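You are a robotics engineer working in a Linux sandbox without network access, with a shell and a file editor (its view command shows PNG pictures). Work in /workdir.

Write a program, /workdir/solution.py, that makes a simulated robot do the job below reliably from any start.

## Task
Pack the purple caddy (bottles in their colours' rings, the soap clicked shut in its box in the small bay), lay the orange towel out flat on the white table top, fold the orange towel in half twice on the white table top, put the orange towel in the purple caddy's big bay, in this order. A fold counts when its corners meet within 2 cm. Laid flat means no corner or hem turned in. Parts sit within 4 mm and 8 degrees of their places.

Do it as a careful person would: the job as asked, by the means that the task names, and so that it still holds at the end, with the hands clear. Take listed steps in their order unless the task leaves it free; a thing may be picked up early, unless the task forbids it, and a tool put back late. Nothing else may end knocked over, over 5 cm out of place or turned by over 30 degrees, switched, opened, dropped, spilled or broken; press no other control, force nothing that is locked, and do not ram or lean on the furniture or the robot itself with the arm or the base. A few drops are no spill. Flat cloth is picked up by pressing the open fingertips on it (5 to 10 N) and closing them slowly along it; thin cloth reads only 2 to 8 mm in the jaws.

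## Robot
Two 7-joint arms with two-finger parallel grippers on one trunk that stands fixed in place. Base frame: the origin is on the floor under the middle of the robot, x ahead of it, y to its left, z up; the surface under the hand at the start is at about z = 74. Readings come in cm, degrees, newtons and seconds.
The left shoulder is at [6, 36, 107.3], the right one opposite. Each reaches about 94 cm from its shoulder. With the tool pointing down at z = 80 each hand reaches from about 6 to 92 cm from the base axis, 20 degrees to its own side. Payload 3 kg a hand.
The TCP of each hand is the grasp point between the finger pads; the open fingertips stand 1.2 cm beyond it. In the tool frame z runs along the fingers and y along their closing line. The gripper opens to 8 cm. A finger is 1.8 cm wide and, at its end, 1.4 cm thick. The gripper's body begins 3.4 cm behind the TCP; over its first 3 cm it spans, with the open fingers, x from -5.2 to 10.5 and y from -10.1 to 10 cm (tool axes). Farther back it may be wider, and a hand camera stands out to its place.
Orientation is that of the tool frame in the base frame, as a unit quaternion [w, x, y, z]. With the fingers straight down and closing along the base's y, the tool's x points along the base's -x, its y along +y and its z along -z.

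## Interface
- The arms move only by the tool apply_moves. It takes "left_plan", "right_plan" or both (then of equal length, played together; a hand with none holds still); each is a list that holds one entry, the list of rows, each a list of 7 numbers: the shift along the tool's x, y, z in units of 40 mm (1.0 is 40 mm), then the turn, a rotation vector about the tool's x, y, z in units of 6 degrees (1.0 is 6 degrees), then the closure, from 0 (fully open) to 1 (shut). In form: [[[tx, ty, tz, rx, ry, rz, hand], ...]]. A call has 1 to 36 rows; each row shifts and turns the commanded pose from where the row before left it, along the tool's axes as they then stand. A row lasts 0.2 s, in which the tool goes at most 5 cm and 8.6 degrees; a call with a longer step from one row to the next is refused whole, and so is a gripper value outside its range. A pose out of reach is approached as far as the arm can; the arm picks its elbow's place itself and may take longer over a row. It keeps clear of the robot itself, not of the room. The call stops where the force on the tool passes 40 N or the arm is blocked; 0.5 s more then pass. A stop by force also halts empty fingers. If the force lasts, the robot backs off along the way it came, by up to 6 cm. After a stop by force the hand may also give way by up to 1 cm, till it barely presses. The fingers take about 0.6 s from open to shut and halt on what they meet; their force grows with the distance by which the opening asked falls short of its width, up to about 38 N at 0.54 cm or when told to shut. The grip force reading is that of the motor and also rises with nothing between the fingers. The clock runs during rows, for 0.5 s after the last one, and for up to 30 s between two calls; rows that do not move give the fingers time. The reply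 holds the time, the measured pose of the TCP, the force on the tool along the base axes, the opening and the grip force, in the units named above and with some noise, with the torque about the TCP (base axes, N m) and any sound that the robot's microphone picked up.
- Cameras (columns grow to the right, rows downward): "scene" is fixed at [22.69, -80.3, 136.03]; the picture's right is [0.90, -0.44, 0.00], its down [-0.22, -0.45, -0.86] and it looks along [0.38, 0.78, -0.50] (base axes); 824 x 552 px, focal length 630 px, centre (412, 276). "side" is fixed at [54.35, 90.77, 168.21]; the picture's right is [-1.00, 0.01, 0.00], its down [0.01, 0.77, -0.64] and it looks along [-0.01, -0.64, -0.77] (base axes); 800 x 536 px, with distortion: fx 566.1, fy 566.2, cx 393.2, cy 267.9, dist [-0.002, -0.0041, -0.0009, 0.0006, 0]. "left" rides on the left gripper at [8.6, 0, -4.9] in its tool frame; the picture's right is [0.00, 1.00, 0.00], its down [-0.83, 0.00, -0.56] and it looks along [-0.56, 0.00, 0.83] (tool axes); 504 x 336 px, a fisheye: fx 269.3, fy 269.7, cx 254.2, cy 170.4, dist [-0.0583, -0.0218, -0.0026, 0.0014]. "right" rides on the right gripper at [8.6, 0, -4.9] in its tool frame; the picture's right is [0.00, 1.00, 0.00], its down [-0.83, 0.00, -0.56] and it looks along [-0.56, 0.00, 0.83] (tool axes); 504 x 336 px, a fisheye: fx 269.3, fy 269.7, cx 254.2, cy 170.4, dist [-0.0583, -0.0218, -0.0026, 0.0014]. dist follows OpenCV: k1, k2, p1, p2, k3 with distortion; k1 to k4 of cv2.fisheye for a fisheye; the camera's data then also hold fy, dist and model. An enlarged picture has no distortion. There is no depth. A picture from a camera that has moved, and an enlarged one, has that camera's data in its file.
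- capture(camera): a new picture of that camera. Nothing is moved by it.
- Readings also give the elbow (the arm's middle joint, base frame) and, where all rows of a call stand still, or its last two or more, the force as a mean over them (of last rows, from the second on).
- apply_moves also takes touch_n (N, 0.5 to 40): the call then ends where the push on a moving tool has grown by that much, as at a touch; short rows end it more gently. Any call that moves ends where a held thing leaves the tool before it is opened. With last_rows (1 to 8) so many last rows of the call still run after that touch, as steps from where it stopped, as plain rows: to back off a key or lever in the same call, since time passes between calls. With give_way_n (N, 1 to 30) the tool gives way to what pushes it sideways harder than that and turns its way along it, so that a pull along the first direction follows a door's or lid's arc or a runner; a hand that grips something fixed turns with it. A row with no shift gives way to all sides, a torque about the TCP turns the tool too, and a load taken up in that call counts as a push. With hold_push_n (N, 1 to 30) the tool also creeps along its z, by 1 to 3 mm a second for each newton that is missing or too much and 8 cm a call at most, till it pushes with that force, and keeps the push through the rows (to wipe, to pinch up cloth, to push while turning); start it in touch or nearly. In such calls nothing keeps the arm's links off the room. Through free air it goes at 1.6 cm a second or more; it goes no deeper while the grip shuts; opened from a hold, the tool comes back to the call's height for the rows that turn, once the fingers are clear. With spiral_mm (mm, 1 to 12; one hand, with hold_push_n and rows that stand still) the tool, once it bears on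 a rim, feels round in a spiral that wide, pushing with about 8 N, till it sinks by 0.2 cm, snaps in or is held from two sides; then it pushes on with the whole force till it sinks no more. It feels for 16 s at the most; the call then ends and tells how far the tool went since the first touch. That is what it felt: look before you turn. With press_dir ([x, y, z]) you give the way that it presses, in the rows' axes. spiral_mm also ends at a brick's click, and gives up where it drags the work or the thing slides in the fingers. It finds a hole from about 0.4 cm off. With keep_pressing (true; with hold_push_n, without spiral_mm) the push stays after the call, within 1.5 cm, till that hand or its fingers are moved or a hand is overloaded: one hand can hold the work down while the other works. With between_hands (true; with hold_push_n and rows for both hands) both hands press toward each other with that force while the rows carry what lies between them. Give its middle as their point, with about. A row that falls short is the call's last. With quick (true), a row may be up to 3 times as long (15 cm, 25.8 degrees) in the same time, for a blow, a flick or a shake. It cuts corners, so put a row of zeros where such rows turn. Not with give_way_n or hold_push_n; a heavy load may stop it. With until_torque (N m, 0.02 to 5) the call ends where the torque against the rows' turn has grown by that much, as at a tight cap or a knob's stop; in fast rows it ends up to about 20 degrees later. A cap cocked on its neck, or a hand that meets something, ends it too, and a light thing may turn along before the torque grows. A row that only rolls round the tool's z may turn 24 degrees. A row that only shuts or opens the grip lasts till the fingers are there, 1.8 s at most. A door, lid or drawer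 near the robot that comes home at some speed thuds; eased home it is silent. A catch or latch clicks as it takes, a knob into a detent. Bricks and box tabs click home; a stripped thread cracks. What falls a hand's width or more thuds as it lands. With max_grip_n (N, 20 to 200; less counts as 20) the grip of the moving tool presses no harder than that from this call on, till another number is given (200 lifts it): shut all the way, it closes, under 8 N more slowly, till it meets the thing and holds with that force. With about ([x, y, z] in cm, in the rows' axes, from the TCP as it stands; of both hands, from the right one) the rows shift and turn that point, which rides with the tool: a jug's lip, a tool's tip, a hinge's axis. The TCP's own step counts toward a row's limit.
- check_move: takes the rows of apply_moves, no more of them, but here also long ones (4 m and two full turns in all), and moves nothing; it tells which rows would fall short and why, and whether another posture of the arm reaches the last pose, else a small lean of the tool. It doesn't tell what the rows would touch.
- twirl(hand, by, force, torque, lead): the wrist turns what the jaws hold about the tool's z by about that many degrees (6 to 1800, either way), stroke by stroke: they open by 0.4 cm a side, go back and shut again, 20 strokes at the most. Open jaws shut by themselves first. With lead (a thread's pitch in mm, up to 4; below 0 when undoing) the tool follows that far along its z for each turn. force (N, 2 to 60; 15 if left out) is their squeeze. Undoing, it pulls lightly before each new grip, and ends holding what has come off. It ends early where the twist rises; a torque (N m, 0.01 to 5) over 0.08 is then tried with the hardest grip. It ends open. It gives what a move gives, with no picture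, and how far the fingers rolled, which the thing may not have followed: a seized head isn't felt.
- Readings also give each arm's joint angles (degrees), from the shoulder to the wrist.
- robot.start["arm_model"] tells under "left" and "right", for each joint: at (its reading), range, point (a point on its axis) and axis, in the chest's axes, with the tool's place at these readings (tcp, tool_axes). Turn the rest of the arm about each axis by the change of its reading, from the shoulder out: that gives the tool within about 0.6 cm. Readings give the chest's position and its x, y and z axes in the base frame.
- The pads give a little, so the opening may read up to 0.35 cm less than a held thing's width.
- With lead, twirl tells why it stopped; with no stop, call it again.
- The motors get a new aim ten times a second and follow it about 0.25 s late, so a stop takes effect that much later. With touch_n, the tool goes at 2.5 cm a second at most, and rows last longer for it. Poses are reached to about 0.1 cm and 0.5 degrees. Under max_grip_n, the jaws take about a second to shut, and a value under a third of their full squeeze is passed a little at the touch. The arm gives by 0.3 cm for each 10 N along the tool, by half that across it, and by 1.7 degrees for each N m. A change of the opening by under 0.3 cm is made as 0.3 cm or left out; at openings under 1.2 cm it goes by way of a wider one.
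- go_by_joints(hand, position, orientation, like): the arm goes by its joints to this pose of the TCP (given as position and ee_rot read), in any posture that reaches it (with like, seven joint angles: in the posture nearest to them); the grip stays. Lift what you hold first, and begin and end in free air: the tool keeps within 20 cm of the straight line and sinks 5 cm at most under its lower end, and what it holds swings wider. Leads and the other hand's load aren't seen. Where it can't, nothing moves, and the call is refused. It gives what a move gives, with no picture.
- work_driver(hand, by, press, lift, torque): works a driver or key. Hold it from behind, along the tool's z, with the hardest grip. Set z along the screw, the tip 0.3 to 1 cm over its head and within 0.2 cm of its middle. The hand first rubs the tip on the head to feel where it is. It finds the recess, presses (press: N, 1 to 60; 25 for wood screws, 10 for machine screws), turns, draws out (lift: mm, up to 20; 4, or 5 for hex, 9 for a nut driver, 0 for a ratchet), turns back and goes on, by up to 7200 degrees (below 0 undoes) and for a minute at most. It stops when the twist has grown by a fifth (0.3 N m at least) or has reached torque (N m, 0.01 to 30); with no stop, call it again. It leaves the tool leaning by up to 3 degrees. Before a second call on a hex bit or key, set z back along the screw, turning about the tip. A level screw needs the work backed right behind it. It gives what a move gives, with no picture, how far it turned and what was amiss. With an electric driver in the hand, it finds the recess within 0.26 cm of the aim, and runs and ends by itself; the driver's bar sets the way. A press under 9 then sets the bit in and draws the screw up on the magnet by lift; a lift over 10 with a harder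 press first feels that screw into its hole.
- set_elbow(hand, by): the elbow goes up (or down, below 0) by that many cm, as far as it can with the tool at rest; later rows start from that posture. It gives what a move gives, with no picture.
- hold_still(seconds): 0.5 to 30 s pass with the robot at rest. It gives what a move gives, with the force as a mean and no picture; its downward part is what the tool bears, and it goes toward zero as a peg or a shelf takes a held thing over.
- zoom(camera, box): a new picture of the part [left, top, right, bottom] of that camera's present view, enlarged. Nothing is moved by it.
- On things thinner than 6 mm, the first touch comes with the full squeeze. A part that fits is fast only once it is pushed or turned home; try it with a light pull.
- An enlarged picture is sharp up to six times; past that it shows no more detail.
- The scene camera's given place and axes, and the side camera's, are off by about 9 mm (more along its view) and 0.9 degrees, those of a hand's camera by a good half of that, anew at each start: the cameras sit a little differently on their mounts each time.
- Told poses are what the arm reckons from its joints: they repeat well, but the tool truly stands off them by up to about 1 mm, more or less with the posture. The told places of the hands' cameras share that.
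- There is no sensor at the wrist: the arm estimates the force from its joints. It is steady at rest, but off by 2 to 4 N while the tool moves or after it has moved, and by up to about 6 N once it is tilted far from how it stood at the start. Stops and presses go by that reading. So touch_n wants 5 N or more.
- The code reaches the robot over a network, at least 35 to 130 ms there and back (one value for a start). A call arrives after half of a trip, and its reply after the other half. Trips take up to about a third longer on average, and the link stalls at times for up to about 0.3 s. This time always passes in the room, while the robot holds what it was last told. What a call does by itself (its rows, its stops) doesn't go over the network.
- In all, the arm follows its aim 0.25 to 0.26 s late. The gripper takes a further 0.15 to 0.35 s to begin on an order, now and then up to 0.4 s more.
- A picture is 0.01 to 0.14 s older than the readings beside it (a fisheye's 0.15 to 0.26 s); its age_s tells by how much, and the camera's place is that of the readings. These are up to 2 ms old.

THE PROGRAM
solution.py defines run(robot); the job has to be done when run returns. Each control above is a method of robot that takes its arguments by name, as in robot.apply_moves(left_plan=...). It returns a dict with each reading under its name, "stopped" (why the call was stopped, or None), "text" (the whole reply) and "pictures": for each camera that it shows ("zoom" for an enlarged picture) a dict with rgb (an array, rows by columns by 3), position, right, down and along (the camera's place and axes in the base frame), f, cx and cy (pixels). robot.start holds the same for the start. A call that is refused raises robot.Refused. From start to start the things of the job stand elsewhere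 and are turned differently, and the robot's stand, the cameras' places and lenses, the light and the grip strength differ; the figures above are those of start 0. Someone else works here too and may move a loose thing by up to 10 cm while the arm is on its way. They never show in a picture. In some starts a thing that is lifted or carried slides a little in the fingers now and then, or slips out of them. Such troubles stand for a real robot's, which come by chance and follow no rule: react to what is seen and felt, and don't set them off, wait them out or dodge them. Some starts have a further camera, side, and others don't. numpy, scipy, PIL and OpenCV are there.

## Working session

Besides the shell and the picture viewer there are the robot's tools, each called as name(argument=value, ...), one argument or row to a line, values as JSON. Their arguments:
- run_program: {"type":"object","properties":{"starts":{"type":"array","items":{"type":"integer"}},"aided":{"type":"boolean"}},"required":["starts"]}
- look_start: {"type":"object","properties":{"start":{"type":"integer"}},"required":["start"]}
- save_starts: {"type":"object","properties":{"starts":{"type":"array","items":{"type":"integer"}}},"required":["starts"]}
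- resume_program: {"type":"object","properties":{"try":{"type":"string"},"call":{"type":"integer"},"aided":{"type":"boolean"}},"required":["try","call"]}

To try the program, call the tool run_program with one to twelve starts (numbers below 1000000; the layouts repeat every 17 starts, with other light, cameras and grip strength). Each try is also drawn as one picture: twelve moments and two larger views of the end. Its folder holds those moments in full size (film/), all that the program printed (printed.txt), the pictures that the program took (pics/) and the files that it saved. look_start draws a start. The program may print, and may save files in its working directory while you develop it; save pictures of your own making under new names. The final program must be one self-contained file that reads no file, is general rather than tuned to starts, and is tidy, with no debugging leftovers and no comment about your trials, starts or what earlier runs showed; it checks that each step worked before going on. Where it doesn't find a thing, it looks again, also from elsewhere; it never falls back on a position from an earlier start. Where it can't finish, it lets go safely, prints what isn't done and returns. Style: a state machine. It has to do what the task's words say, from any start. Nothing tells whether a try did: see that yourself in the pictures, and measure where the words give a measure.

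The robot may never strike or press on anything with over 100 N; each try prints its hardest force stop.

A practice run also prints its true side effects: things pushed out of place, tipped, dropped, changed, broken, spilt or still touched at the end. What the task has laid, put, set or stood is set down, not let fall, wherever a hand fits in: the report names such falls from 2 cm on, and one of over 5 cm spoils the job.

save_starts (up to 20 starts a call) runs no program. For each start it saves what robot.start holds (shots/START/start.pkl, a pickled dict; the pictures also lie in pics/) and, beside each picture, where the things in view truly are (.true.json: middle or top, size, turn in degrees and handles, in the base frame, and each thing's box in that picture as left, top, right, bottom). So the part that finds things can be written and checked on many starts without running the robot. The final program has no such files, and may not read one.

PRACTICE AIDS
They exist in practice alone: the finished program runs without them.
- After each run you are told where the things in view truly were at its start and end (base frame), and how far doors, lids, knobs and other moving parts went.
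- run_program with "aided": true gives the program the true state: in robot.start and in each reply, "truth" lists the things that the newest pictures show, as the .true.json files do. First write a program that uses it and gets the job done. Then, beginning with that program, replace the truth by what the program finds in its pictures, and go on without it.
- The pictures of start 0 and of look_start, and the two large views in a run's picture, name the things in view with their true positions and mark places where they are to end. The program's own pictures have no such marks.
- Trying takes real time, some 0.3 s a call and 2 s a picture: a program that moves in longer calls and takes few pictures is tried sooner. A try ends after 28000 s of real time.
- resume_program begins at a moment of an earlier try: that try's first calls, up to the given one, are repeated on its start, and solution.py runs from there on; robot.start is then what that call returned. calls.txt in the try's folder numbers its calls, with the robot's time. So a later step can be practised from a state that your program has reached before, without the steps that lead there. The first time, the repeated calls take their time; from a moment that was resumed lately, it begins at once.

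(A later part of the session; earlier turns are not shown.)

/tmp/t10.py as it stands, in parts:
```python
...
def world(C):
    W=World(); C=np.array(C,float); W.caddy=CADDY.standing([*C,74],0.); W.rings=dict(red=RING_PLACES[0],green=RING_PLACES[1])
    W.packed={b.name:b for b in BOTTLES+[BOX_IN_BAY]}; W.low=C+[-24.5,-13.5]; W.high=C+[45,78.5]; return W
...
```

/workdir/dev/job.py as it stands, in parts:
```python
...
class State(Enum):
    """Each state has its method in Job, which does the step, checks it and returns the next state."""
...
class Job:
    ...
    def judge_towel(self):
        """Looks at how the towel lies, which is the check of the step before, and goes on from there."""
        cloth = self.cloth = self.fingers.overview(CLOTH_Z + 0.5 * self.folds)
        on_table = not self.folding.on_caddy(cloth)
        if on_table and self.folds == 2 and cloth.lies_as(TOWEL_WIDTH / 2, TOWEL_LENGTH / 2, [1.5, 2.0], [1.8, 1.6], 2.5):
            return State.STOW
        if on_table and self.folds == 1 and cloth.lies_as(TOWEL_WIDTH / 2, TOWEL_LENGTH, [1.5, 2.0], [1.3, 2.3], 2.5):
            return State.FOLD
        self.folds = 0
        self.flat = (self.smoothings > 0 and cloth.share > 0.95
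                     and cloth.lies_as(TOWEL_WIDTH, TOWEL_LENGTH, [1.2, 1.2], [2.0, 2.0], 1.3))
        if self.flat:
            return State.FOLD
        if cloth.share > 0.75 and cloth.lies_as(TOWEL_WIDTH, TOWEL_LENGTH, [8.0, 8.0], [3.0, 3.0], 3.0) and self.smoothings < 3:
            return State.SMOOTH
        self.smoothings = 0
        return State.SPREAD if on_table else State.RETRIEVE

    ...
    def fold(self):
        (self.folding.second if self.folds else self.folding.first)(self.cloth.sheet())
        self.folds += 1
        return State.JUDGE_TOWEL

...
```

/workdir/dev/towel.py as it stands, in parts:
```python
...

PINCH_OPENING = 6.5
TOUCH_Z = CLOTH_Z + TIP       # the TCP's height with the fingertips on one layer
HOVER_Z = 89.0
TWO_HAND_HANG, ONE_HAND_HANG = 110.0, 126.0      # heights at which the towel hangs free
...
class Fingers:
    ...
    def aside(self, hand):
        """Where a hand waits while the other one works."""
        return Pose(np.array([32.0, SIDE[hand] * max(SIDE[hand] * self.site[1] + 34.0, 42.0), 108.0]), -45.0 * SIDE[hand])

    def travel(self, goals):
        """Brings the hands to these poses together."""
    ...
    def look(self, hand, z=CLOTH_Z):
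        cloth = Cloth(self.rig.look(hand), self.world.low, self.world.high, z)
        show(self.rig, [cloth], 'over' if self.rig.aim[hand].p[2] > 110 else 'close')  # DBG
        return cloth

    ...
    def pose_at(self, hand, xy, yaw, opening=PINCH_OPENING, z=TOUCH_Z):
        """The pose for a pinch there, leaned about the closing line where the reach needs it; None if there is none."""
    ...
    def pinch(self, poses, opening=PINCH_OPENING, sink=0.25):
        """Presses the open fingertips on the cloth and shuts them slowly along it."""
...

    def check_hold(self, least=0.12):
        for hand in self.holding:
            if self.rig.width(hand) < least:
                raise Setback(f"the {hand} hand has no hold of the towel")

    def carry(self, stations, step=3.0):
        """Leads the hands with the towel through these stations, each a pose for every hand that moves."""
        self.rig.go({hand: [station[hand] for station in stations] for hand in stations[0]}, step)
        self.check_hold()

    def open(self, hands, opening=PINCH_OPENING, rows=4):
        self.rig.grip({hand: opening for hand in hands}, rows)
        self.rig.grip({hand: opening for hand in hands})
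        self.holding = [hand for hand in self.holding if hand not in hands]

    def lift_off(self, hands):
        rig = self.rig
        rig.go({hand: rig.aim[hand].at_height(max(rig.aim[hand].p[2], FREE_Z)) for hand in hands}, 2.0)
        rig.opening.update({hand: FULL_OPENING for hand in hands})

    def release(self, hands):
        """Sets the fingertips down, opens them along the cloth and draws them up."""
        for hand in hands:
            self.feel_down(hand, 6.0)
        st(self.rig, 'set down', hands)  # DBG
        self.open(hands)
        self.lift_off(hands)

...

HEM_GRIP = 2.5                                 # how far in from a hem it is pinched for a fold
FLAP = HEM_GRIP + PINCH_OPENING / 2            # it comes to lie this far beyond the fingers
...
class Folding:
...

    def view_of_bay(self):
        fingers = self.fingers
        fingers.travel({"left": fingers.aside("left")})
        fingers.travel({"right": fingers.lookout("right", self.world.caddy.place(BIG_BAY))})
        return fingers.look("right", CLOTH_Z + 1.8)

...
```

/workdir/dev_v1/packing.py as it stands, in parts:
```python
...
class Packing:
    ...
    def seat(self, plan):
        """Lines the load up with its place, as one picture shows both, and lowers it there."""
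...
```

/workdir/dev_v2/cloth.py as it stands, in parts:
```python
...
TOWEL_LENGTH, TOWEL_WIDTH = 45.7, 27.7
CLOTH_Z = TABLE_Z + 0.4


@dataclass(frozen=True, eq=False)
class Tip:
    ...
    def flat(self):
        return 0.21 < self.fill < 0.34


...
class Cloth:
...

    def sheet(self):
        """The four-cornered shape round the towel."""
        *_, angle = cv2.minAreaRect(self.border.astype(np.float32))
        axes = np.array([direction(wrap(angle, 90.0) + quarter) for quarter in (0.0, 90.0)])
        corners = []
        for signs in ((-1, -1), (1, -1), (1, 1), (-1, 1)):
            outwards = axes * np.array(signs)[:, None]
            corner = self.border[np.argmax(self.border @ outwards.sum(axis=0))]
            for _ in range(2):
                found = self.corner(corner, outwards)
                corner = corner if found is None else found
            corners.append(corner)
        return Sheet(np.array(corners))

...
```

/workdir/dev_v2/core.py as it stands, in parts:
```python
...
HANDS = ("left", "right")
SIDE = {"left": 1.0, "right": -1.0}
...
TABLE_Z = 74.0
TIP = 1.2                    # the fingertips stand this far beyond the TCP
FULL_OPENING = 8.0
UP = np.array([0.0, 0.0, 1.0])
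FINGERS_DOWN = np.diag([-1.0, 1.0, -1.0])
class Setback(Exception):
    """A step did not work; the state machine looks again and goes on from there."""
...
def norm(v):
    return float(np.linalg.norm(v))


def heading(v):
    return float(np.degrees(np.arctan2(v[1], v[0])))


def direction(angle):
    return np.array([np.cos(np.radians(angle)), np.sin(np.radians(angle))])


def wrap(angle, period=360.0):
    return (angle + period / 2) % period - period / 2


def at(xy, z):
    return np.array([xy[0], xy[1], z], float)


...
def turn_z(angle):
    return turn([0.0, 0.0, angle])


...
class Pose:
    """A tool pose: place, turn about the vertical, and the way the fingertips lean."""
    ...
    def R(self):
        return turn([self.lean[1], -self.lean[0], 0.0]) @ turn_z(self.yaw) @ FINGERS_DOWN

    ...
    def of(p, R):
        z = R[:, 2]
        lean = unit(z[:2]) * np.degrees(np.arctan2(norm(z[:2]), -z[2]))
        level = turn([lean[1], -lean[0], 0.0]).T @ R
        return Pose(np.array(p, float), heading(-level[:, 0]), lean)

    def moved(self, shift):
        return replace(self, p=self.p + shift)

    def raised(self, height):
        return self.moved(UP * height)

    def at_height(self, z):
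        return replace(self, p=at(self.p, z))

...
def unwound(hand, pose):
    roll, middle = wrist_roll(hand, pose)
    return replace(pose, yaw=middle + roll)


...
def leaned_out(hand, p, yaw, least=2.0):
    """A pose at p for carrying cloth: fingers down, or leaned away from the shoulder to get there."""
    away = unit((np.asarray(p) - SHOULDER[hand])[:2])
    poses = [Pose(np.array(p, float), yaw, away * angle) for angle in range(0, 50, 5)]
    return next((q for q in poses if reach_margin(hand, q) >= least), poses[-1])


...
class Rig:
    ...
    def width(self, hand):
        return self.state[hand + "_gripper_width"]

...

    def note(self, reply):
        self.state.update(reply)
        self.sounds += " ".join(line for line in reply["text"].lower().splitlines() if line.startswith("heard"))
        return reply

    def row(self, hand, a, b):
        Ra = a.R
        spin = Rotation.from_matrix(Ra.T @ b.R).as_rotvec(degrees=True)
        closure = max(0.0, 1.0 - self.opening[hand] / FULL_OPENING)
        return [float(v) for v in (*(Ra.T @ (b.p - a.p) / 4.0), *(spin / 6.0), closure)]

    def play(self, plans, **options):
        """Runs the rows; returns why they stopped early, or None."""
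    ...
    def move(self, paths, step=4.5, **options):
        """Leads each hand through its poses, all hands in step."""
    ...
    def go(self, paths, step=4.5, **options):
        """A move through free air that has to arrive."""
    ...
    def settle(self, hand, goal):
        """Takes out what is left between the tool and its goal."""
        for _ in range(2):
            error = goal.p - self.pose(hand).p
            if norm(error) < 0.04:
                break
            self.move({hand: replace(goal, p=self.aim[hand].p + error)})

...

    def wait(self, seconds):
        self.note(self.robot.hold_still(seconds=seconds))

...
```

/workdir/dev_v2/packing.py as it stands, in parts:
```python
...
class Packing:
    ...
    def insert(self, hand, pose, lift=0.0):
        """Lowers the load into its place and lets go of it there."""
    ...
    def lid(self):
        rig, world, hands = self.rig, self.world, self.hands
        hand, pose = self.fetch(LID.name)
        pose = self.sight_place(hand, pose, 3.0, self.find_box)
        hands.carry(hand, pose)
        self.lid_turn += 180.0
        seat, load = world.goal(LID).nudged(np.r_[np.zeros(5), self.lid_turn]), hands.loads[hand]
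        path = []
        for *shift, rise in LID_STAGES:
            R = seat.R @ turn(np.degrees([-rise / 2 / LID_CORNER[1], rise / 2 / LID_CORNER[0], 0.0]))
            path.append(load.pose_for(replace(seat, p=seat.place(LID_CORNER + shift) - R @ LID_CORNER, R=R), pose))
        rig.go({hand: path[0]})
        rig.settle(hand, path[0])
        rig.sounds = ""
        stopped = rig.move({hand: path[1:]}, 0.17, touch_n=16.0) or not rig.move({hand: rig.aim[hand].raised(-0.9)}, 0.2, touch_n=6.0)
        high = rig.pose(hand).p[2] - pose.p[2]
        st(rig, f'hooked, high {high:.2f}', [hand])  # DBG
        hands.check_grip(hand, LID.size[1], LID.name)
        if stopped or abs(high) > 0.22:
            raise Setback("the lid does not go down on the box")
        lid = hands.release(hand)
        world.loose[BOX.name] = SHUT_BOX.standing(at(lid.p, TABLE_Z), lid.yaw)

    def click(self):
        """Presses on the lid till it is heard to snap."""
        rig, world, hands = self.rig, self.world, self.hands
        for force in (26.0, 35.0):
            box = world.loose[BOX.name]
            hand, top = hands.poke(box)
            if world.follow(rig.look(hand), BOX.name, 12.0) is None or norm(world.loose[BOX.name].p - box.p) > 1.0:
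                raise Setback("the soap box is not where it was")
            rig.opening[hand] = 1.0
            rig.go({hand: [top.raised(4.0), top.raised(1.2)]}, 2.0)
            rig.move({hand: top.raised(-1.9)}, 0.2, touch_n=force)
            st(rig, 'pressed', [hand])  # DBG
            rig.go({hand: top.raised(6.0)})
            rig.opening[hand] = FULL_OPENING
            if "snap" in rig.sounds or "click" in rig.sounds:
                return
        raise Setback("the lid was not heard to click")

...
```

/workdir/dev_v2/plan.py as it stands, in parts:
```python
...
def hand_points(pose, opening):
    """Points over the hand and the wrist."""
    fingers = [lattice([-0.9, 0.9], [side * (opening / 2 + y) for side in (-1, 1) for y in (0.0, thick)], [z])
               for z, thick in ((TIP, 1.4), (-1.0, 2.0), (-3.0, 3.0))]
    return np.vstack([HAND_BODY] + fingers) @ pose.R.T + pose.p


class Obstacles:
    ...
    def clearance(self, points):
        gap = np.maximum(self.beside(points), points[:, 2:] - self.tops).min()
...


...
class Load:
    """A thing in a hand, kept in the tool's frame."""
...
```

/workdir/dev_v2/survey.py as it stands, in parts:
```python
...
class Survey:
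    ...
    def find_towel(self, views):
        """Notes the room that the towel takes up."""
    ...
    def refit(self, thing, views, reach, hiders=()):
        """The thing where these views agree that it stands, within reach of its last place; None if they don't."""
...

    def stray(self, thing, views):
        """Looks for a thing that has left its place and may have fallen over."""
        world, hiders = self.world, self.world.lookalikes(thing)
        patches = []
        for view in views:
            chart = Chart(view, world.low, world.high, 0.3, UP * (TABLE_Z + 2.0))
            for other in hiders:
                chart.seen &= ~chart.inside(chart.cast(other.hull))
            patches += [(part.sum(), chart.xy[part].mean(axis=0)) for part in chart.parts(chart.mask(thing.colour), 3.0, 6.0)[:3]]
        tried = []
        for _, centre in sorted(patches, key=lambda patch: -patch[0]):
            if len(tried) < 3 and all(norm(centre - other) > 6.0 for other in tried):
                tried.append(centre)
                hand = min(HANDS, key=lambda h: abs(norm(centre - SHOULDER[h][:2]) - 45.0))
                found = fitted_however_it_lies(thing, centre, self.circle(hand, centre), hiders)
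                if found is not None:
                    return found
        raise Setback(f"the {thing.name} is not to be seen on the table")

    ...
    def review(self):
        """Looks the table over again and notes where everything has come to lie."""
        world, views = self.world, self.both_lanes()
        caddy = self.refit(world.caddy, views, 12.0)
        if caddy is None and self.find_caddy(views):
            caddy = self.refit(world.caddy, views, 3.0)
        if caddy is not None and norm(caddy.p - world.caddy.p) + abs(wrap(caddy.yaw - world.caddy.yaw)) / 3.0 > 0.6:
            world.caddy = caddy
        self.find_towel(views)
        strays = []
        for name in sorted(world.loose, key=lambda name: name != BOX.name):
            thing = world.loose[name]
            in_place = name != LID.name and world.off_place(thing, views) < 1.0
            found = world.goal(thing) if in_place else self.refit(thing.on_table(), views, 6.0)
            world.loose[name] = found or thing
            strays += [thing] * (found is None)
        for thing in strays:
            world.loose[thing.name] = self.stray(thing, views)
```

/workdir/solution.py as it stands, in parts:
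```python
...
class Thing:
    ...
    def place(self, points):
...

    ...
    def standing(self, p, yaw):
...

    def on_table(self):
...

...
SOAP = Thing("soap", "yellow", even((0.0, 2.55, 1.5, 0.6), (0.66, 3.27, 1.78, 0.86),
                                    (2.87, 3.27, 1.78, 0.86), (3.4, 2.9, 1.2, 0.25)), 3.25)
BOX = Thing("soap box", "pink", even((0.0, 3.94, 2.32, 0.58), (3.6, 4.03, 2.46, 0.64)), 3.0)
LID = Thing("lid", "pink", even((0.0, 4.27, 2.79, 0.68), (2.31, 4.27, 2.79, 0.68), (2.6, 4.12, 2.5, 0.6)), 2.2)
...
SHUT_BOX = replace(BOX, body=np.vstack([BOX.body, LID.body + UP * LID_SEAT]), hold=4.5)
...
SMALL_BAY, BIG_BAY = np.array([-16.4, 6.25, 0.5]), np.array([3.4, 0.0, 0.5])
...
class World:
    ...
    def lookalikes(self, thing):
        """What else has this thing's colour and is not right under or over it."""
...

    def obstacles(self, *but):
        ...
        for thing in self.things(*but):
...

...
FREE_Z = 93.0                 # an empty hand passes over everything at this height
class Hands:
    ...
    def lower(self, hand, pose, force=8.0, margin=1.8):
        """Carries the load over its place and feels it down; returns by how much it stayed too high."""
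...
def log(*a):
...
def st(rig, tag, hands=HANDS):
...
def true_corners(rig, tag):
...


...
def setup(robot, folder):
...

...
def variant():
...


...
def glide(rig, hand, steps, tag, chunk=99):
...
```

View /tmp/m.png

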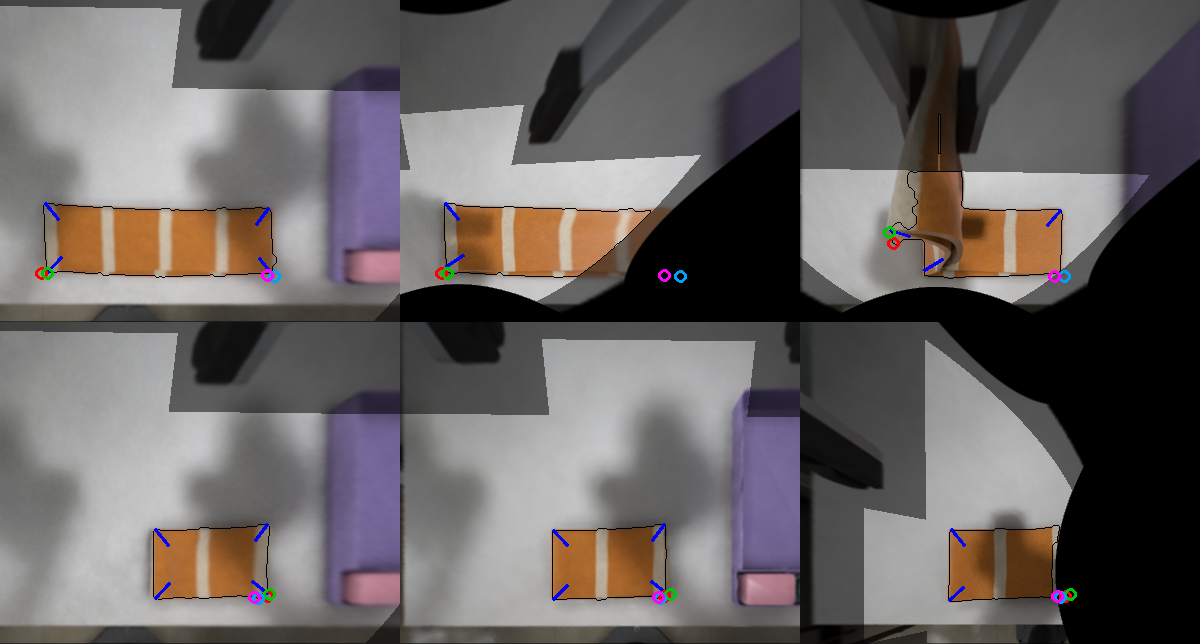

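```bash
cd /workdir; sed -n 140,275p dev/things.py; cat dev/plan.py; grep -n -A14 "STATE PUT_LID" runs/071_start73/log.txt | cut -c1-260 | head -40
```

```text
    rough = least_squares(misfit, start, loss="soft_l1", f_scale=0.15, max_nfev=15)
    return least_squares(misfit, rough.x, loss="cauchy", f_scale=0.1, max_nfev=10)


def fitted(thing, seen, ways=ON_TABLE):
    """The thing moved in these ways to where it fits the outlines best, and the mean misfit that is left."""
    def misfit(amounts):
        points = thing.nudged(ways @ amounts).points
        return np.concatenate([outline.misfit(points) for outline in seen] + [0.02 * amounts])
    fit = robust_fit(misfit, np.zeros(ways.shape[1]))
    return thing.nudged(ways @ fit.x), float(np.minimum(abs(fit.fun[:-len(fit.x)]), 0.6).mean())


def fitted_any_way_round(thing, seen):
    turns = (0.0,) if thing.round else (0.0, 60.0, 120.0)
    return min((fitted(thing.nudged(np.r_[np.zeros(5), angle]), seen) for angle in turns), key=lambda fit: fit[1])


def fitted_however_it_lies(make, centre, views, hiders):
    """The thing near that point in any pose that these views agree on, or None."""
    guesses = [make.standing(at(centre, TABLE_Z), yaw) for yaw in (0.0, 60.0, 120.0)]
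    if make.round:
        guesses = [make.lying(at(centre, TABLE_Z + 2.0), yaw) for yaw in (0.0, 60.0, 120.0)] + guesses[:1]

    def refitted(thing, reach):
        seen = [outline for view in views for outline in outlines(view, thing, reach, hiders)[:1]]
        return fitted(thing, seen, ANY_WAY) if len(seen) > 1 else (thing, np.inf)
    thing, _ = min((refitted(guess, 7.0) for guess in guesses), key=lambda fit: fit[1])
    if make.round:
        axis = thing.R[:, 2]
        labelled, plain = (np.mean([saturation_at(view, thing, height) for view in views])
                           for height in (BOTTLE_LABEL, thing.size[2] - BOTTLE_LABEL))
        axis = axis * np.sign(axis[2] if abs(axis[2]) > 0.8 else plain - labelled)
        R = turn_z(heading(axis)) @ turn([0.0, np.degrees(np.arccos(axis[2].clip(-1.0, 1.0))), 0.0])
        thing = replace(thing, p=thing.centre - axis * thing.size[2] / 2, R=R)
    thing, misfit = refitted(thing, 2.0)
    log('   free fit', thing.name, thing.centre, thing.R[:, 2], misfit)  # DBG
    if thing.R[2, 2] > 0.98 and abs(thing.p[2] - TABLE_Z) < 0.4:
        thing = thing.on_table()
    return thing if misfit < 0.13 else None


def saturation_at(view, bottle, height):
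    """How strong the colour is on the side of the bottle that faces the camera."""
    axis, point = bottle.R[:, 2], bottle.place(UP * height)
    facing = unit(np.cross(axis, np.cross(view.p - point, axis)))
    chart = Chart.facing(view, point + facing * bottle.size[0] / 2, 0.6)
    return float(np.median(chart.saturation))


def calibrated(sightings):
    """The mount of one camera and the things' poses, fitted together to the outlines that it took of them."""
    things = list(sightings)
    views = {outline.view for seen in sightings.values() for outline in seen}

    def moved(values):
        return [thing.nudged(ON_TABLE @ amounts) for thing, amounts in zip(things, values[6:].reshape(-1, 3))]

    def misfit(values):
        for view in views:
            view.remount(values[:6])
        points = [thing.points for thing in moved(values)]
        return np.concatenate([outline.misfit(body) for thing, body in zip(things, points)
                               for outline in sightings[thing]] + [0.2 * values[:6], 0.02 * values[6:]])
    fit = robust_fit(misfit, np.zeros(6 + 3 * len(things)))
    left = misfit(fit.x)[:-len(fit.x)]
    return fit.x[:6], moved(fit.x), float(np.minimum(abs(left), 0.6).mean())


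def unevenness(view, thing):
    """How much the brightness varies across the thing: a hollow shows more than a smooth top."""
    chart = Chart.facing(view, thing.centre, norm(thing.size))
    face = ~chart.grown(~chart.inside(chart.cast(thing.points)), 0.6) & chart.seen
    shade = np.log(cv2.GaussianBlur(chart.brightness, (0, 0), 0.15 / chart.cell) + 5.0)
    return float(np.hypot(*np.gradient(shade, chart.cell))[face].mean()) if face.any() else 0.0


def table_edge(charts, axis, side, low, high):
    """Where the bright table top ends beyond the rectangle low..high, along one axis and to one side."""
    grid = np.moveaxis(charts[0].xy, axis, 0)[::side]
    places, beside = grid[2:-2, 0, axis], grid[0, :, 1 - axis]
    abreast = (beside > low[1 - axis]) & (beside < high[1 - axis])
    shades = [np.where(chart.seen & (chart.saturation < 0.45), np.log(chart.brightness + 5.0), np.nan)
              for chart in charts]
    shades = np.hstack([np.moveaxis(shade, axis, 0)[::side, abreast] for shade in shades])
    steps = shades[:-4] - shades[4:]
    start = high[axis] if side > 0 else low[axis]
    known = (np.isfinite(steps).sum(axis=1) * charts[0].cell > 15.0) & (side * places > side * start)
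    if not known.any():
        return start
    places, drop = places[known], np.nanmedian(steps[known], axis=1)
    edges = np.flatnonzero((drop > 0.2) & (drop >= ndimage.maximum_filter1d(drop, 7)))
    return float(places[edges[0]] if len(edges) else places[-1])


def table_round(views, caddy):
    """The near right and the far left corner of the table top that the caddy stands on."""
    low, high = caddy.points[:, :2].min(axis=0) - 2.0, caddy.points[:, :2].max(axis=0) + 2.0
    charts = [Chart(view, low - [20.0, 5.0], high + [35.0, 85.0], 0.3) for view in views]
    high[1] = table_edge(charts, 1, 1, low, high)
    return (np.array([table_edge(charts, 0, -1, low, high), low[1]]),
            np.array([table_edge(charts, 0, 1, low, high), high[1]]))


def candidates(views, makes, low, high, hiders=()):
    """Where things of one colour stand between two corners, best first, each with the view that shows it."""
    found, area = [], makes[0].size[0] * makes[0].size[1]
    for view in views:
        chart = Chart(view, low - 6.0, high + 6.0, 0.3, UP * (TABLE_Z + makes[0].size[2] / 2))
        for other in hiders:
            chart.seen &= ~chart.grown(chart.inside(chart.cast(other.hull)), 0.5)
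        for part in chart.parts(chart.mask(makes[0].colour), min(makes[0].gap, 4.5), 0.3 * area)[:4]:
            for make in makes:
                guess = make.standing(at(chart.xy[part].mean(axis=0), TABLE_Z), 0.0)
                for outline in outlines(view, guess, 0.3 * norm(make.size) + 2.0, hiders)[:1]:
                    thing, misfit = fitted_any_way_round(guess, [outline])
                    misfit /= outline.weight * (1.0 + norm(make.size) / 40.0)
                    if misfit < 0.2 and outline.whole > 0.3 and (thing.p[:2] > low).all() and (thing.p[:2] < high).all():
                        found.append((misfit + 0.3 * (1.0 - outline.whole), thing, view))
    best = []
    for _, thing, view in sorted(found, key=lambda entry: entry[0]):
        if all(norm(thing.p - other.p) > 4.5 for other, _ in best):
            best.append((thing, view))
    return best


def ring_at(view, colour, expected, reach):
    """The middle of the ring's top within reach of that point, and how much of the ring shows."""
    chart = Chart(view, expected[:2] - reach - 3.0, expected[:2] + reach + 3.0, 0.05, UP * expected[2])
    radius = np.hypot(*np.mgrid[-2.8:2.81:0.05, -2.8:2.81:0.05])
    circle = np.exp(-((radius - RING_RADIUS) / 0.15) ** 2)
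    mask = chart.mask(colour, 0.05).astype(np.float32)
    share, strength = (cv2.filter2D(image, -1, circle / circle.sum(), borderType=cv2.BORDER_CONSTANT)
                       for image in (mask, mask * np.sqrt(chart.brightness)))
    peak = np.unravel_index(strength.argmax(), strength.shape)
    return at(chart.xy[peak], expected[2]), float(share[peak])


# ---------------------------------------------------------------- planning

def lattice(*axes):
    return np.stack(np.meshgrid(*axes, indexing="ij"), axis=-1).reshape(-1, len(axes))


HAND_BODY = np.vstack([lattice([-3.4, 0.0, 3.4], np.linspace(-10.3, 10.3, 13), [-3.4]),
                       lattice(np.linspace(-5.4, 10.7, 10), [-2.0, 0.0, 2.0], [-3.4]),
                       lattice([-5.5, 0.0, 5.5], [-5.5, 0.0, 5.5], [-9.0, -15.0, -21.0, -27.0])])


def hand_points(pose, opening):
    """Points over the hand and the wrist."""
    fingers = [lattice([-0.9, 0.9], [side * (opening / 2 + y) for side in (-1, 1) for y in (0.0, thick)], [z])
               for z, thick in ((TIP, 1.4), (-1.0, 2.0), (-3.0, 3.0))]
    return np.vstack([HAND_BODY] + fingers) @ pose.R.T + pose.p


class Obstacles:
    """Upright prisms round the given clouds of points, the table under them and the room to its left."""

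    def __init__(self, clouds, left_edge):
        self.extents = np.array([(cloud[:, :2] @ BEARINGS).max(axis=0) for cloud in clouds])
        self.tops = np.array([cloud[:, 2].max() for cloud in clouds])
        self.left_edge = left_edge

    def beside(self, points):
        """How far each point is from each prism, as seen from above."""
        return ((points[:, :2] @ BEARINGS)[:, None] - self.extents).max(axis=2)

    def ground(self, points, radius):
        """The greatest height of anything within that radius of each point."""
        return np.where(self.beside(points) < radius, self.tops, TABLE_Z).max(axis=1)

    def clearance(self, points):
        gap = np.maximum(self.beside(points), points[:, 2:] - self.tops).min()
        return min(gap, points[:, 2].min() - TABLE_Z + 0.6, self.left_edge + 3.5 - points[:, 1].max())


PITCHES = (0.0, -10.0, 10.0, -20.0, 20.0, -30.0, 30.0, -40.0)
RIGHTING_PITCHES = (0.0, -20.0, 20.0, -40.0, -70.0, -80.0)
PLAY_TO_TAKE, PLAY_TO_LEAVE = 1.7, 1.1       # how much wider than a thing the jaws are opened


def grip_width(thing, pose):
    """How wide the thing is between the fingers of a hand in this pose."""
    part = thing.cap if (pose.p - thing.p) @ thing.R[:, 2] > thing.size[2] else thing.body
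    return np.ptp(part[:, 1])


def holds(hand, thing, pitch):
    """The poses of the tool round the thing that have this pitch against its axis."""
    point = thing.place(UP * (thing.hold if abs(pitch) < 45.0 else 6.0))
    for spin in np.arange(0.0, 360.0, 15.0 if thing.round else 180.0):
        R = thing.R @ turn_z(spin) @ turn([0.0, -pitch, 0.0]) @ FINGERS_DOWN
        inward = unit(R[:2, 2]) @ unit((SHOULDER[hand] - point)[:2])
        if abs(R[2, 1]) < 0.55 and R[2, 2] < (-0.1 if inward > 0.6 else -0.7):
            yield unwound(hand, Pose.of(point, R))


def best_hold(hand, thing, pitch, play, obstacles):
    """The best pose of the hand round the thing with that pitch and its score, which is below zero if there is none."""
    best = (-1.0, None)
    for pose in holds(hand, thing, pitch):
        reach = min(reach_margin(hand, pose), reach_margin(hand, pose.at_height(92.0)), 4.0)
        if reach > 0.0:
            room = min(obstacles.clearance(hand_points(pose, grip_width(thing, pose) + play)) - 0.2, 1.5)
            score = min(reach, 9.0 * room) + 0.1 * (reach + room)
            score = max(score - 0.002 * abs(wrist_roll(hand, pose)[0]) - 5.0 * abs(pose.R[2, 1]), 0.01)
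            if room > 0.0 and score > best[0]:
                best = (score, pose)
    return best


@dataclass(frozen=True)
class Transfer:
    """How one hand takes a thing and sets it down as `goal`."""
    hand: str
    take: Pose
    put: Pose
    goal: Thing
    score: float


def best_transfer(thing, goal, round_thing, round_goal, pitches=PITCHES):
    """The best way for one hand to bring the thing to its goal, or None."""
    options = []
    for hand in HANDS:
        for pitch in pitches:
            takes, take = best_hold(hand, thing, pitch, PLAY_TO_TAKE, round_thing)
            puts, put = best_hold(hand, goal, pitch, PLAY_TO_LEAVE, round_goal) if takes > 0 else (-1.0, None)
            if puts > 0:
                score = min(takes, puts) + 0.1 * (takes + puts) - 0.06 * min(norm(take.lean), norm(put.lean))
                options.append(Transfer(hand, take, put, goal, score))
    return max(options, key=lambda option: option.score, default=None)


def arc(hand, start, end, count=6):
    """Poses from start to end that keep their distance from the shoulder."""
    start, end = unwound(hand, start), unwound(hand, end)
    spokes = [(pose.p - SHOULDER[hand])[:2] for pose in (start, end)]
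    poses = []
    for s in np.linspace(0.0, 1.0, count + 1):
        pose = start.toward(end, s)
        spoke = direction(np.interp(s, [0, 1], [heading(v) for v in spokes])) * np.interp(s, [0, 1], [norm(v) for v in spokes])
        poses.append(replace(pose, p=at(SHOULDER[hand][:2] + spoke, pose.p[2])))
    return poses


def cheapest_way(places, tolls, start, end):
    """The smoothed way over a grid of places from start to end on which length and tolls come to the least."""
    steps = np.hypot(*np.mgrid[-1:2, -1:2])
    first, last = (np.unravel_index(np.linalg.norm(places - xy, axis=2).argmin(), tolls.shape) for xy in (start, end))
    left = np.full(tolls.shape, 1e6)
    for _ in range(2 * sum(tolls.shape)):
        left[last] = 0.0
        left = np.minimum(left, ndimage.grey_erosion(left, structure=-steps, mode="nearest") + tolls)
    left, cells = np.pad(left, 1, constant_values=1e6), [first]
    while cells[-1] != last:
        i, j = cells[-1]
        ahead = np.where(steps > 0, left[i:i + 3, j:j + 3] + steps, np.inf)
        cells.append(tuple(np.add((i - 1, j - 1), np.unravel_index(ahead.argmin(), (3, 3)))))
    way = np.array([start] + [places[cell] for cell in cells[1:-1]] + [end])
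    way[1:-1] = ndimage.gaussian_filter1d(way, 1.0, axis=0, mode="nearest")[1:-1]
    return way


@dataclass(frozen=True)
class Load:
    """A thing in a hand, kept in the tool's frame."""
    thing: Thing

    @staticmethod
    def of(thing, pose):
        return Load(replace(thing, p=pose.R.T @ (thing.p - pose.p), R=pose.R.T @ thing.R))

    def at(self, pose):
        return replace(self.thing, p=pose.R @ self.thing.p + pose.p, R=pose.R @ self.thing.R)

    def pose_for(self, goal, near):
        """The tool pose close to `near` in which the thing lies as the goal does, or as its like."""
        spin = heading(goal.R.T @ self.at(near).R[:, 0])
        R = goal.R @ turn_z(spin if goal.round else 180.0 * round(spin / 180.0)) @ self.thing.R.T
        return Pose.of(goal.p - R @ self.thing.p, R)
52:[ 210] STATE PUT_LID_ON 200.8
53-[ 210] take lid left score 5.26 [51.74, 22.6, 76.2] -144.44 [0.0, 0.0] -> [69.37, 21.8, 79.4] -90.03 [0.0, 0.0]
54-[ 215]    follow lid whole 1.0 misfit 0.05 moved [-0.01, 0.09, 0.0]
55-[ 215]    error lid before the grip [0.03, -0.02, 0.0] yaw -0.78 true tilt 0 at [51.7, 22.7, 75.3]
56-[ 221] gripped 212.9 l [51.7, 22.69, 76.16] F[-0.4, -0.1, -1.4] w5.66 J[-24, 33, 33, 136, -49, 23, -93]  None
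57-[ 221]    carry 14 height 6.48
58-[ 231]    follow soap box whole 0.42 misfit 0.02 moved [0.01, 0.01, 0.0]
59-[ 231]    error soap box as target [0.07, 0.11, 0.0] yaw 0.2 true tilt 0 at [69.3, 21.7, 75.8]
60-[ 231]    carry 5 height 0.0
61-[ 249] hooked, high 0.80 232.1 l [68.47, 22.51, 80.2] F[-0.6, -1.8, -0.4] w5.66 J[-14, 42, 28, 105, -30, 40, -59] heard: snap stopped in row 3 (left hand): the force on the tool changed by as much as was asked; the c
62-[ 249] SETBACK Setback('the lid does not go down on the box') 232.1 l [68.47, 22.51, 80.2] F[-0.6, -1.8, -0.4] w5.66 J[-14, 42, 28, 105, -30, 40, -59] r [17.99, -69.94, 110.03] F[1.0, 0.2, -1.3] w8.0 J[-46, -38, -22, 147, -14, 69, -28] heard: snap stopped i
63-[ 249] STATE REVIEW_TABLE 232.1
64-[ 249]    carry 9 height 3.61
65-[ 259] lowered 239.8 l [57.66, 21.45, 80.22] F[1.5, 0.5, -1.4] w5.66 J[-16, 30, 29, 128, -30, 29, -53] heard: snap stopped in row 14 (left hand): the force on the tool changed by as much as was asked; the 
66-[ 261] lowered 241.0 l [57.67, 21.46, 80.21] F[-0.3, -0.1, 0.0] w5.66 J[-16, 30, 29, 128, -30, 29, -53] heard: snap stopped in row 3 (left hand): the force on the tool changed by as much as was asked; the c
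--
75:[ 380] STATE PUT_LID_ON 364.6
76-[ 401] SETBACK Setback('there was no room to move the lid') 388.0 l [18.07, 70.04, 109.98] F[0.1, -0.8, -1.0] w8.0 J[-80, -35, 8, 148, 5, 68, -45] r [44.01, -43.45, 86.59] F[1.0, 0.4, -1.1] w1.01 J[-52, -3, 42, 159, 4, 23, -13] heard: snap None
77-[ 401] STATE REVIEW_TABLE 388.0
78-[ 434]    refit caddy 4 0.1 [0.11, -0.01, 0.0]
79-[ 434]    shown soap box [0.0, 0.0, 0.0, 0.0]
80-[ 434]    refit soap box 0 inf None
81-[ 435]    refit lid 4 0.23 [0.32, 0.72, 0.0]
82-[ 471]    free fit soap box [56.35, 18.13, 75.8] [0.0, 0.0, 1.0] inf
83-[ 535]    free fit soap box [41.47, -50.55, 80.82] [-0.45, 0.08, 0.89] 0.19
84-[ 535] SETBACK Setback('the soap box is not to be seen on the table') 476.5 l [18.04, 69.95, 110.02] F[-1.4, -0.4, -1.2] w8.0 J[-37, -40, -29, 147, -19, 71, -23] r [45.62, -53.24, 94.89] F[1.9, -0.2, -0.3] w7.96 J[-39, -9, 16, 149, 4, 40, -177] heard: snap 
85-[ 535] STATE REVIEW_TABLE 476.5
86-[ 569]    refit caddy 4 0.09 [0.11, -0.03, 0.0]
87-[ 569]    shown soap box [0.0, 0.0, 0.0, 0.0]
88-[ 569]    refit soap box 1 inf None
89-[ 569]    refit lid 4 0.23 [0.31, 0.77, 0.0]
--
101:[ 762] STATE PUT_LID_ON 707.4
102-[ 777] SETBACK Setback('the right hand did not get to [ 43.4 -48.1  85.7]: stopped in row 4 (right hand): the force on the tool passed its limit at 43 N (the readings are from after the stop); the commanded pose is now the measured one') 726.2 l [17.87, 69
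103-[ 777] STATE REVIEW_TABLE 726.2
104-[ 804]    refit caddy 4 0.09 [0.12, -0.02, 0.0]
105-[ 804]    shown soap box [0.0, 0.0, 0.0, 0.0]
106-[ 804]    refit soap box 0 inf None
107-[ 804]    refit lid 4 0.23 [0.35, 0.78, 0.0]
108-[ 833]    free fit soap box [43.13, -48.32, 78.05] [0.73, 0.2, 0.66] 0.09
```

```bash
cd /workdir; cp -r dev dev_v3; python3 - <<'E'
import re
def sub(path, old, new, count=1):
    s=open(path).read()
    assert s.count(old)>=1, (path, old[:60])
    open(path,'w').write(s.replace(old,new,count))

# core: glide, clicked
sub('dev/core.py','''    def wait(self, seconds):''','''    def glide(self, hand, poses, openings):
        """Leads the hand through these poses, a row for each, while the jaws take these openings."""
        plan = []
        for pose, opening in zip(poses, openings):
            self.opening[hand] = opening
            plan.append(self.row(hand, self.aim[hand], pose))
            self.aim[hand] = unwound(hand, pose)
        if self.play({hand: plan}):
            self.aim[hand] = self.pose(hand)

    def wait(self, seconds):''')
sub('dev/core.py','''    def note(self, reply):''','''    def heard_click(self):
        return "snap" in self.sounds or "click" in self.sounds

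    def note(self, reply):''')
sub('dev/core.py','''FULL_OPENING = 8.0
''','''FINGER = 1.4                 # and are this thick
FULL_OPENING = 8.0
''')
sub('dev/plan.py','((TIP, 1.4), (-1.0, 2.0)','((TIP, FINGER), (-1.0, 2.0)')

# packing: early snap
sub('dev/packing.py','''        if stopped or abs(high) > 0.22:
            raise Setback("the lid does not go down on the box")
        lid = hands.release(hand)
        world.loose[BOX.name] = SHUT_BOX.standing(at(lid.p, TABLE_Z), lid.yaw)
''','''        seated = not stopped and abs(high) < 0.22
        if not seated and not rig.heard_click():
            raise Setback("the lid does not go down on the box")
        del world.loose[BOX.name]
        hands.loads[hand] = Load.of(SHUT_BOX.standing(at(seat.p, TABLE_Z), seat.yaw), pose)
        if not seated:                # it has snapped on at a slant, and the box hangs on it
            hands.lower(hand, pose)
        world.loose[BOX.name] = hands.release(hand).on_table()
''')
sub('dev/packing.py','''if "snap" in rig.sounds or "click" in rig.sounds:''','''if rig.heard_click():''')

# survey: lid already on, strays are not looked for on what is packed
sub('dev/survey.py','''        world, hiders = self.world, self.world.lookalikes(thing)
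        patches = []
''','''        world, patches = self.world, []
        hiders = world.lookalikes(thing) + [world.goal(other) for other in world.packed.values()]
''')
sub('dev/survey.py','''        self.find_towel(views)
        strays = []
''','''        self.find_towel(views)
        if LID.name in world.loose and SOAP.name not in world.loose:
            box = world.loose[BOX.name]
            shut = self.refit(SHUT_BOX.standing(box.p, box.yaw), views, 3.0)
            if shut is not None:
                world.loose[BOX.name] = shut
                del world.loose[LID.name]
        strays = []
''')

# cloth: ends by stripes
sub('dev/cloth.py','''CLOTH_Z = TABLE_Z + 0.4
''','''CLOTH_Z = TABLE_Z + 0.4
STRIPE_WIDTH = 2.3            # also that of the pale border along one short hem
STRIPE_TO_END = 10.3          # from the middle of an outer stripe to where the orange ends
''')
sub('dev/cloth.py','''    def sheet(self):''','''    def bordered(self, outward):
        """Whether the pale border is at the end that faces this way."""
        return (self.chart.xy[self.mask].mean(axis=0) - self.chart.xy[self.orange].mean(axis=0)) @ outward > 0.0

    def end(self, guess, outward, ahead, bordered):
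        """The top layer's near corner at the end that faces this way, as told by the stripe next to it,
        since the border hardly shows on the table. None if there is no such stripe near the guess."""
        chart, axes, hem = self.chart, np.array([outward, ahead]), STRIPE_TO_END + STRIPE_WIDTH * bordered
        out, across = np.moveaxis((chart.xy - guess) @ axes.T, -1, 0)
        beside = across[self.orange & (abs(out + 6.0) < 3.0) & (abs(across) < 4.0)]
        if len(beside) * chart.cell ** 2 < 6.0:
            return None
        near = np.percentile(beside, 1.0)
        stripe = out[chart.seen & ~self.orange & (abs(out + hem + 0.5) < 4.0) & (abs(across - near - 3.5) < 2.0)]
        log('   stripe', len(stripe) * chart.cell ** 2 / 4.0, len(stripe) and stripe.std())  # DBG
        if abs(len(stripe) * chart.cell ** 2 / 4.0 - STRIPE_WIDTH) > 1.0:
            return None
        return guess + np.array([np.median(stripe) + hem, near]) @ axes

    def sheet(self):''')

sub('dev/towel.py','''PINCH_OPENING = 6.5
''','''PINCH_OPENING = 6.5
SCOOP_DEPTH = 7.1             # how far in from a folded end the inner finger stands to scoop that up
''')
sub('dev/towel.py','''    def check_hold(self, least=0.12):''','''    def scoop(self, hand, end, inward, rise, thickness):
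        """Takes all the layers of a folded end. The inner fingertip stays on them, so high over the table,
        while the outer one comes in just over the table and pushes the end against it."""
        rig, heel = self.rig, at(end + SCOOP_DEPTH * inward, TABLE_Z + 0.05 + rise)
        openings = np.linspace(FULL_OPENING, thickness, 17)
        leans = np.degrees(np.arcsin(rise / (openings + FINGER))).clip(max=25.0)
        poses = [Pose(heel - opening / 2 * at(cos * inward, sin) - TIP * at(sin * inward, -cos),
                      wrap(heading(inward) + 90.0, 180.0), lean * inward)
                 for opening, lean, (cos, sin) in zip(openings, leans, direction(leans).T)]
        if min(self.world.obstacles().clearance(hand_points(*step)) for step in zip(poses, openings)) < 0.0:
            raise Setback("there is no room at the towel's end")
        rig.opening[hand] = FULL_OPENING
        rig.go({hand: poses[0].raised(3.0)})
        rig.go({hand: poses[0]}, 0.4)
        st(rig, f'pressed {poses[0].p}', [hand])  # DBG
        self.holding.append(hand)
        rig.glide(hand, poses[1:], openings[1:])
        rig.grip({hand: 0.0})
        st(rig, 'pinched', [hand])  # DBG
        if abs(rig.width(hand) - thickness) > 0.28:
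            raise Setback(f"the jaws read {rig.width(hand):.1f} cm, not {thickness:.1f}, round the towel's end")

    def check_hold(self, least=0.12):''')

s=open('dev/towel.py').read()
a=s.index('HEM_GRIP = 2.5'); b=s.index('    def view_of_bay(self):')
new='''HEM_GRIP, SIDE_GRIP = 2.5, 3.0                 # how far in from the far hem and from its ends it is pinched
PINCH_DRAG = 2.7                               # that pinch draws the whole towel this far along
FLAPS = (5.75, 6.4)                            # in each fold the hem comes to lie this far beyond the fingers
STAGGER, STEP = 1.0, 1.35                      # the first fold is made so much to the right, which leaves this step at the left:
TOP_SHORT = 0.7                                # the second pushes the inner layer out, and its top is to end so much before that
TOP_PLAY = (-0.5, 1.8)                         # or within these bounds
TURNING_OVER = ((17.0, 13.0), (9.0, 9.0), (3.0, 3.0), (0.0, 0.0))          # the way left and the height, in the second fold
UNROLLING = ((3.5, 0.5), (9.0, 1.5))           # way and rise of the opened fingers that sweep the hem flat
STOWING = ((20.0, 28.0), (20.0, 20.0), (18.0, 18.5), (1.5, 3.0), (0.0, 0.0))          # the way left and the height, in the bay
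STOWED_GRIP = np.array([6.5, 1.0, 3.0])        # where the fingers end, from the middle of the big bay's floor
PACKET_SIZES = ((16.5, 10.5), (26.0, 17.0))    # least and greatest length and width of the folded towel's orange


class Folding:
    """Folds the flat towel, far hem on to near hem and then left end on to right end, and puts it in the caddy."""

    def __init__(self, rig, world, fingers):
        self.rig, self.world, self.fingers = rig, world, fingers
        self.bordered = False         # whether the end that comes on top has the pale border
        self.short = 0.0              # how far the layers under it stand out

    def sight_corner(self, hand, guess, outwards):
        """The corner near this place as the hand sees it from close by."""
        corner = self.fingers.look(hand).corner(guess, np.array(outwards))
        log('   corner', hand, guess, corner)  # DBG
        true_corners(self.rig, '')  # DBG
        if corner is None or norm(corner - guess) > 3.0:
            raise Setback("the towel is not where it was")
        return corner

    def sight_end(self, hand, guess, outward, ahead, bordered, z):
        """The near corner of a folded end's top layer, which lies at height z, as the hand sees it from over its stripe."""
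        self.fingers.travel({hand: leaned_out(hand, at(guess - 11.0 * outward + 4.0 * ahead, HOVER_Z + 1.0), heading(ahead))})
        corner = self.fingers.look(hand, z).end(guess, outward, ahead, bordered)
        log('   end', hand, guess, corner, bordered)  # DBG
        true_corners(self.rig, '')  # DBG
        if corner is None or norm(corner - guess) > 4.0:
            raise Setback("the towel's end is not where it should be")
        return corner

    def unroll(self, hands, way):
        """Lets go of a hem that has been turned over, and sweeps it flat."""
        rig = self.rig
        st(rig, 'turned over', hands)  # DBG
        self.fingers.open(hands, 4.0, 1)
        rig.go({hand: [leaned_out(hand, rig.aim[hand].p + at(far * way, rise), rig.aim[hand].yaw, 1.0) for far, rise in UNROLLING]
                for hand in hands}, 0.4)
        self.fingers.lift_off(hands)

    def first(self, sheet):
        """Both hands bring the far hem over; halfway they look where the near one has got to."""
        rig, fingers, way = self.rig, self.fingers, -sheet.ahead
        sides = {hand: SIDE[hand] * sheet.left for hand in HANDS}

        def grip(hand, corner):
            pose = fingers.pose_at(hand, corner + HEM_GRIP * way - SIDE_GRIP * sides[hand], heading(-sides[hand]))
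            if pose is None:
                raise Setback("the towel's hem is out of reach")
            return pose

        def bow(shares, meets):
            ends = {hand: at(meets[hand] - FLAPS[0] * way - SIDE_GRIP * sides[hand] - STAGGER * sheet.left, TOUCH_Z + 1.2)
                    for hand in HANDS}
            return [{hand: start.moved((ends[hand] - start.p) * (1.0 - np.cos(np.pi * s)) / 2 + UP * 6.0 * np.sin(np.pi * s))
                     for hand, start in starts.items()} for s in shares]
        fingers.travel({hand: grip(hand, sheet.far(hand)).at_height(HOVER_Z) for hand in HANDS})
        fingers.pinch({hand: grip(hand, self.sight_corner(hand, sheet.far(hand), (-way, sides[hand]))) for hand in HANDS}, sink=0.6)
        fingers.check_hold(0.37)
        starts, meets = dict(rig.aim), {hand: sheet.near(hand) - PINCH_DRAG * way for hand in HANDS}
        fingers.carry(bow(np.linspace(0.1, 0.5, 5), meets), 2.0)
        meets = {hand: self.sight_corner(hand, meets[hand], (way, sides[hand])) for hand in HANDS}
        stations = bow(np.linspace(0.6, 1.0, 5), meets)
        fingers.carry(stations, 2.0)
        for hand, pose in stations[-1].items():
            rig.settle(hand, pose)
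        self.unroll(HANDS, way)

    def second(self, cloth):
        """One hand brings the left end over, and then looks whether it has met the right one."""
        rig, fingers, hand, sheet = self.rig, self.fingers, "left", cloth.sheet()
        way, ahead, self.bordered = -sheet.left, sheet.ahead, cloth.bordered(sheet.left)
        fingers.travel({"right": fingers.aside("right")})
        right = self.sight_end(hand, sheet.near("right"), way, ahead, not self.bordered, CLOTH_Z + 0.7)
        left = self.sight_end(hand, sheet.near("left"), -way, ahead, self.bordered, CLOTH_Z + 0.7)
        fingers.scoop(hand, left - STEP * way + TOWEL_WIDTH / 4 * ahead, way, 0.6, 0.8)
        goal = at(right - (FLAPS[1] + TOP_SHORT) * way + TOWEL_WIDTH / 4 * ahead, TOUCH_Z + 2.25)
        far = (goal - rig.aim[hand].p)[:2] @ way
        path = [leaned_out(hand, goal + at(-left_over * way, height), heading(ahead), 1.0)
                for left_over, height in ((far - 2.0, 1.0), (far - 10.0, 9.0)) + TURNING_OVER]
        fingers.carry([{hand: pose} for pose in path], 2.0)
        rig.settle(hand, path[-1])
        self.unroll([hand], way)
        self.brush(hand, right + 1.8 * ahead, way)
        top = self.sight_end(hand, right - TOP_SHORT * way, way, ahead, self.bordered, CLOTH_Z + 2.0)
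        self.short = (right - top) @ way
        log('   short', self.short, 'aside', (right - top) @ ahead)  # DBG
        if not TOP_PLAY[0] < self.short < TOP_PLAY[1]:
            raise Setback("the towel's corners do not meet")

    def brush(self, hand, end, way):
        """Strokes the shut fingertips close over the top layer, which may have stayed curled back, out to its end."""
        rig = self.rig
        stroke = [leaned_out(hand, at(end + far * way, TOUCH_Z + 2.6), rig.aim[hand].yaw, 1.0) for far in (-12.0, 3.0)]
        rig.opening[hand] = 0.0
        rig.go({hand: [stroke[0].at_height(FREE_Z), stroke[0]]}, 3.0)
        rig.go({hand: stroke[1]}, 0.6)
        self.fingers.lift_off([hand])

    def stow(self, sheet):
        """Lifts the folded towel by its open end and draws it lengthways into the big bay, its closed end trailing."""
        rig, fingers, caddy, hand = self.rig, self.fingers, self.world.caddy, "right"
        way = direction(wrap(caddy.yaw, 180.0))
        fingers.travel({"left": fingers.aside("left")})
        top = self.sight_end(hand, sheet.near("right"), -sheet.left, sheet.ahead, self.bordered, CLOTH_Z + 2.0)
        fingers.scoop(hand, top - max(self.short, 0.0) * sheet.left + TOWEL_WIDTH / 4 * sheet.ahead, sheet.left, 1.3, 1.4)
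        goal = caddy.place(BIG_BAY) + turn_z(heading(way)) @ STOWED_GRIP
        goal = replace(leaned_out(hand, goal + at(3.5 * way, 0.0), heading(way) + 90.0, 1.0), p=goal)
        path = [goal.moved(at(-left_over * way, height)) for left_over, height in STOWING]
        peeled = Pose(rig.aim[hand].p + at(16.0 * sheet.left, 20.0), heading(sheet.ahead))
        fingers.carry([{hand: pose} for pose in (peeled, peeled.at_height(path[0].p[2]), path[0])], 2.5)
        rig.wait(1.0)
        st(rig, 'over the bay', [hand])  # DBG
        fingers.carry([{hand: pose} for pose in path[1:-1]], 1.5)
        rig.move({hand: goal}, 0.4, touch_n=6.0)
        st(rig, 'in the bay', [hand])  # DBG
        fingers.check_hold()
        spread = np.linspace(0.0, FULL_OPENING - rig.width(hand), 11)[1:]
        rig.glide(hand, [rig.aim[hand].moved(-goal.R[:, 1] * more / 2) for more in spread], rig.width(hand) + spread)
        fingers.holding = []
        fingers.lift_off([hand])

'''
open('dev/towel.py','w').write(s[:a]+new+s[b:])
sub('dev/job.py','''        (self.folding.second if self.folds else self.folding.first)(self.cloth.sheet())
''','''        if self.folds:
            self.folding.second(self.cloth)
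        else:
            self.folding.first(self.cloth.sheet())
''')
sub('dev/job.py','[1.5, 2.0], [1.8, 1.6], 2.5)','[1.5, 3.5], [1.8, 1.6], 2.5)')
E
cat > dev/x_run3.py <<'E'

def run(robot):
    V = variant()
    globals().update(V.get('set', {}))
    job = setup(robot, V.get('world', '041_start10'))
    job.fingers.holding = []; job.rig.opening.update(left=8.0, right=8.0)
    job.flat, job.folds, job.smoothings = True, V.get('folds', 1), 1
    global MOST_SETBACKS
    MOST_SETBACKS = 0
    job.run(State.JUDGE_TOWEL)
E
echo '[{}, {}, {}, {}]' > variants.json
./build.sh core view things plan world hands survey packing cloth towel dbg job x_setup x_run3
python3 - <<'E'
import sys; sys.path.insert(0,'/workdir')
import numpy as np
src=open('/workdir/solution.py').read(); g={'__name__':'lib'}; exec(src,g)
P=g['Pose'](np.zeros(3),90.0); print(P.R)
E
```

```text
2512 solution.py
[[-2.22044605e-16 -1.00000000e+00  0.00000000e+00]
 [-1.00000000e+00  2.22044605e-16  0.00000000e+00]
 [ 0.00000000e+00  0.00000000e+00 -1.00000000e+00]]
```

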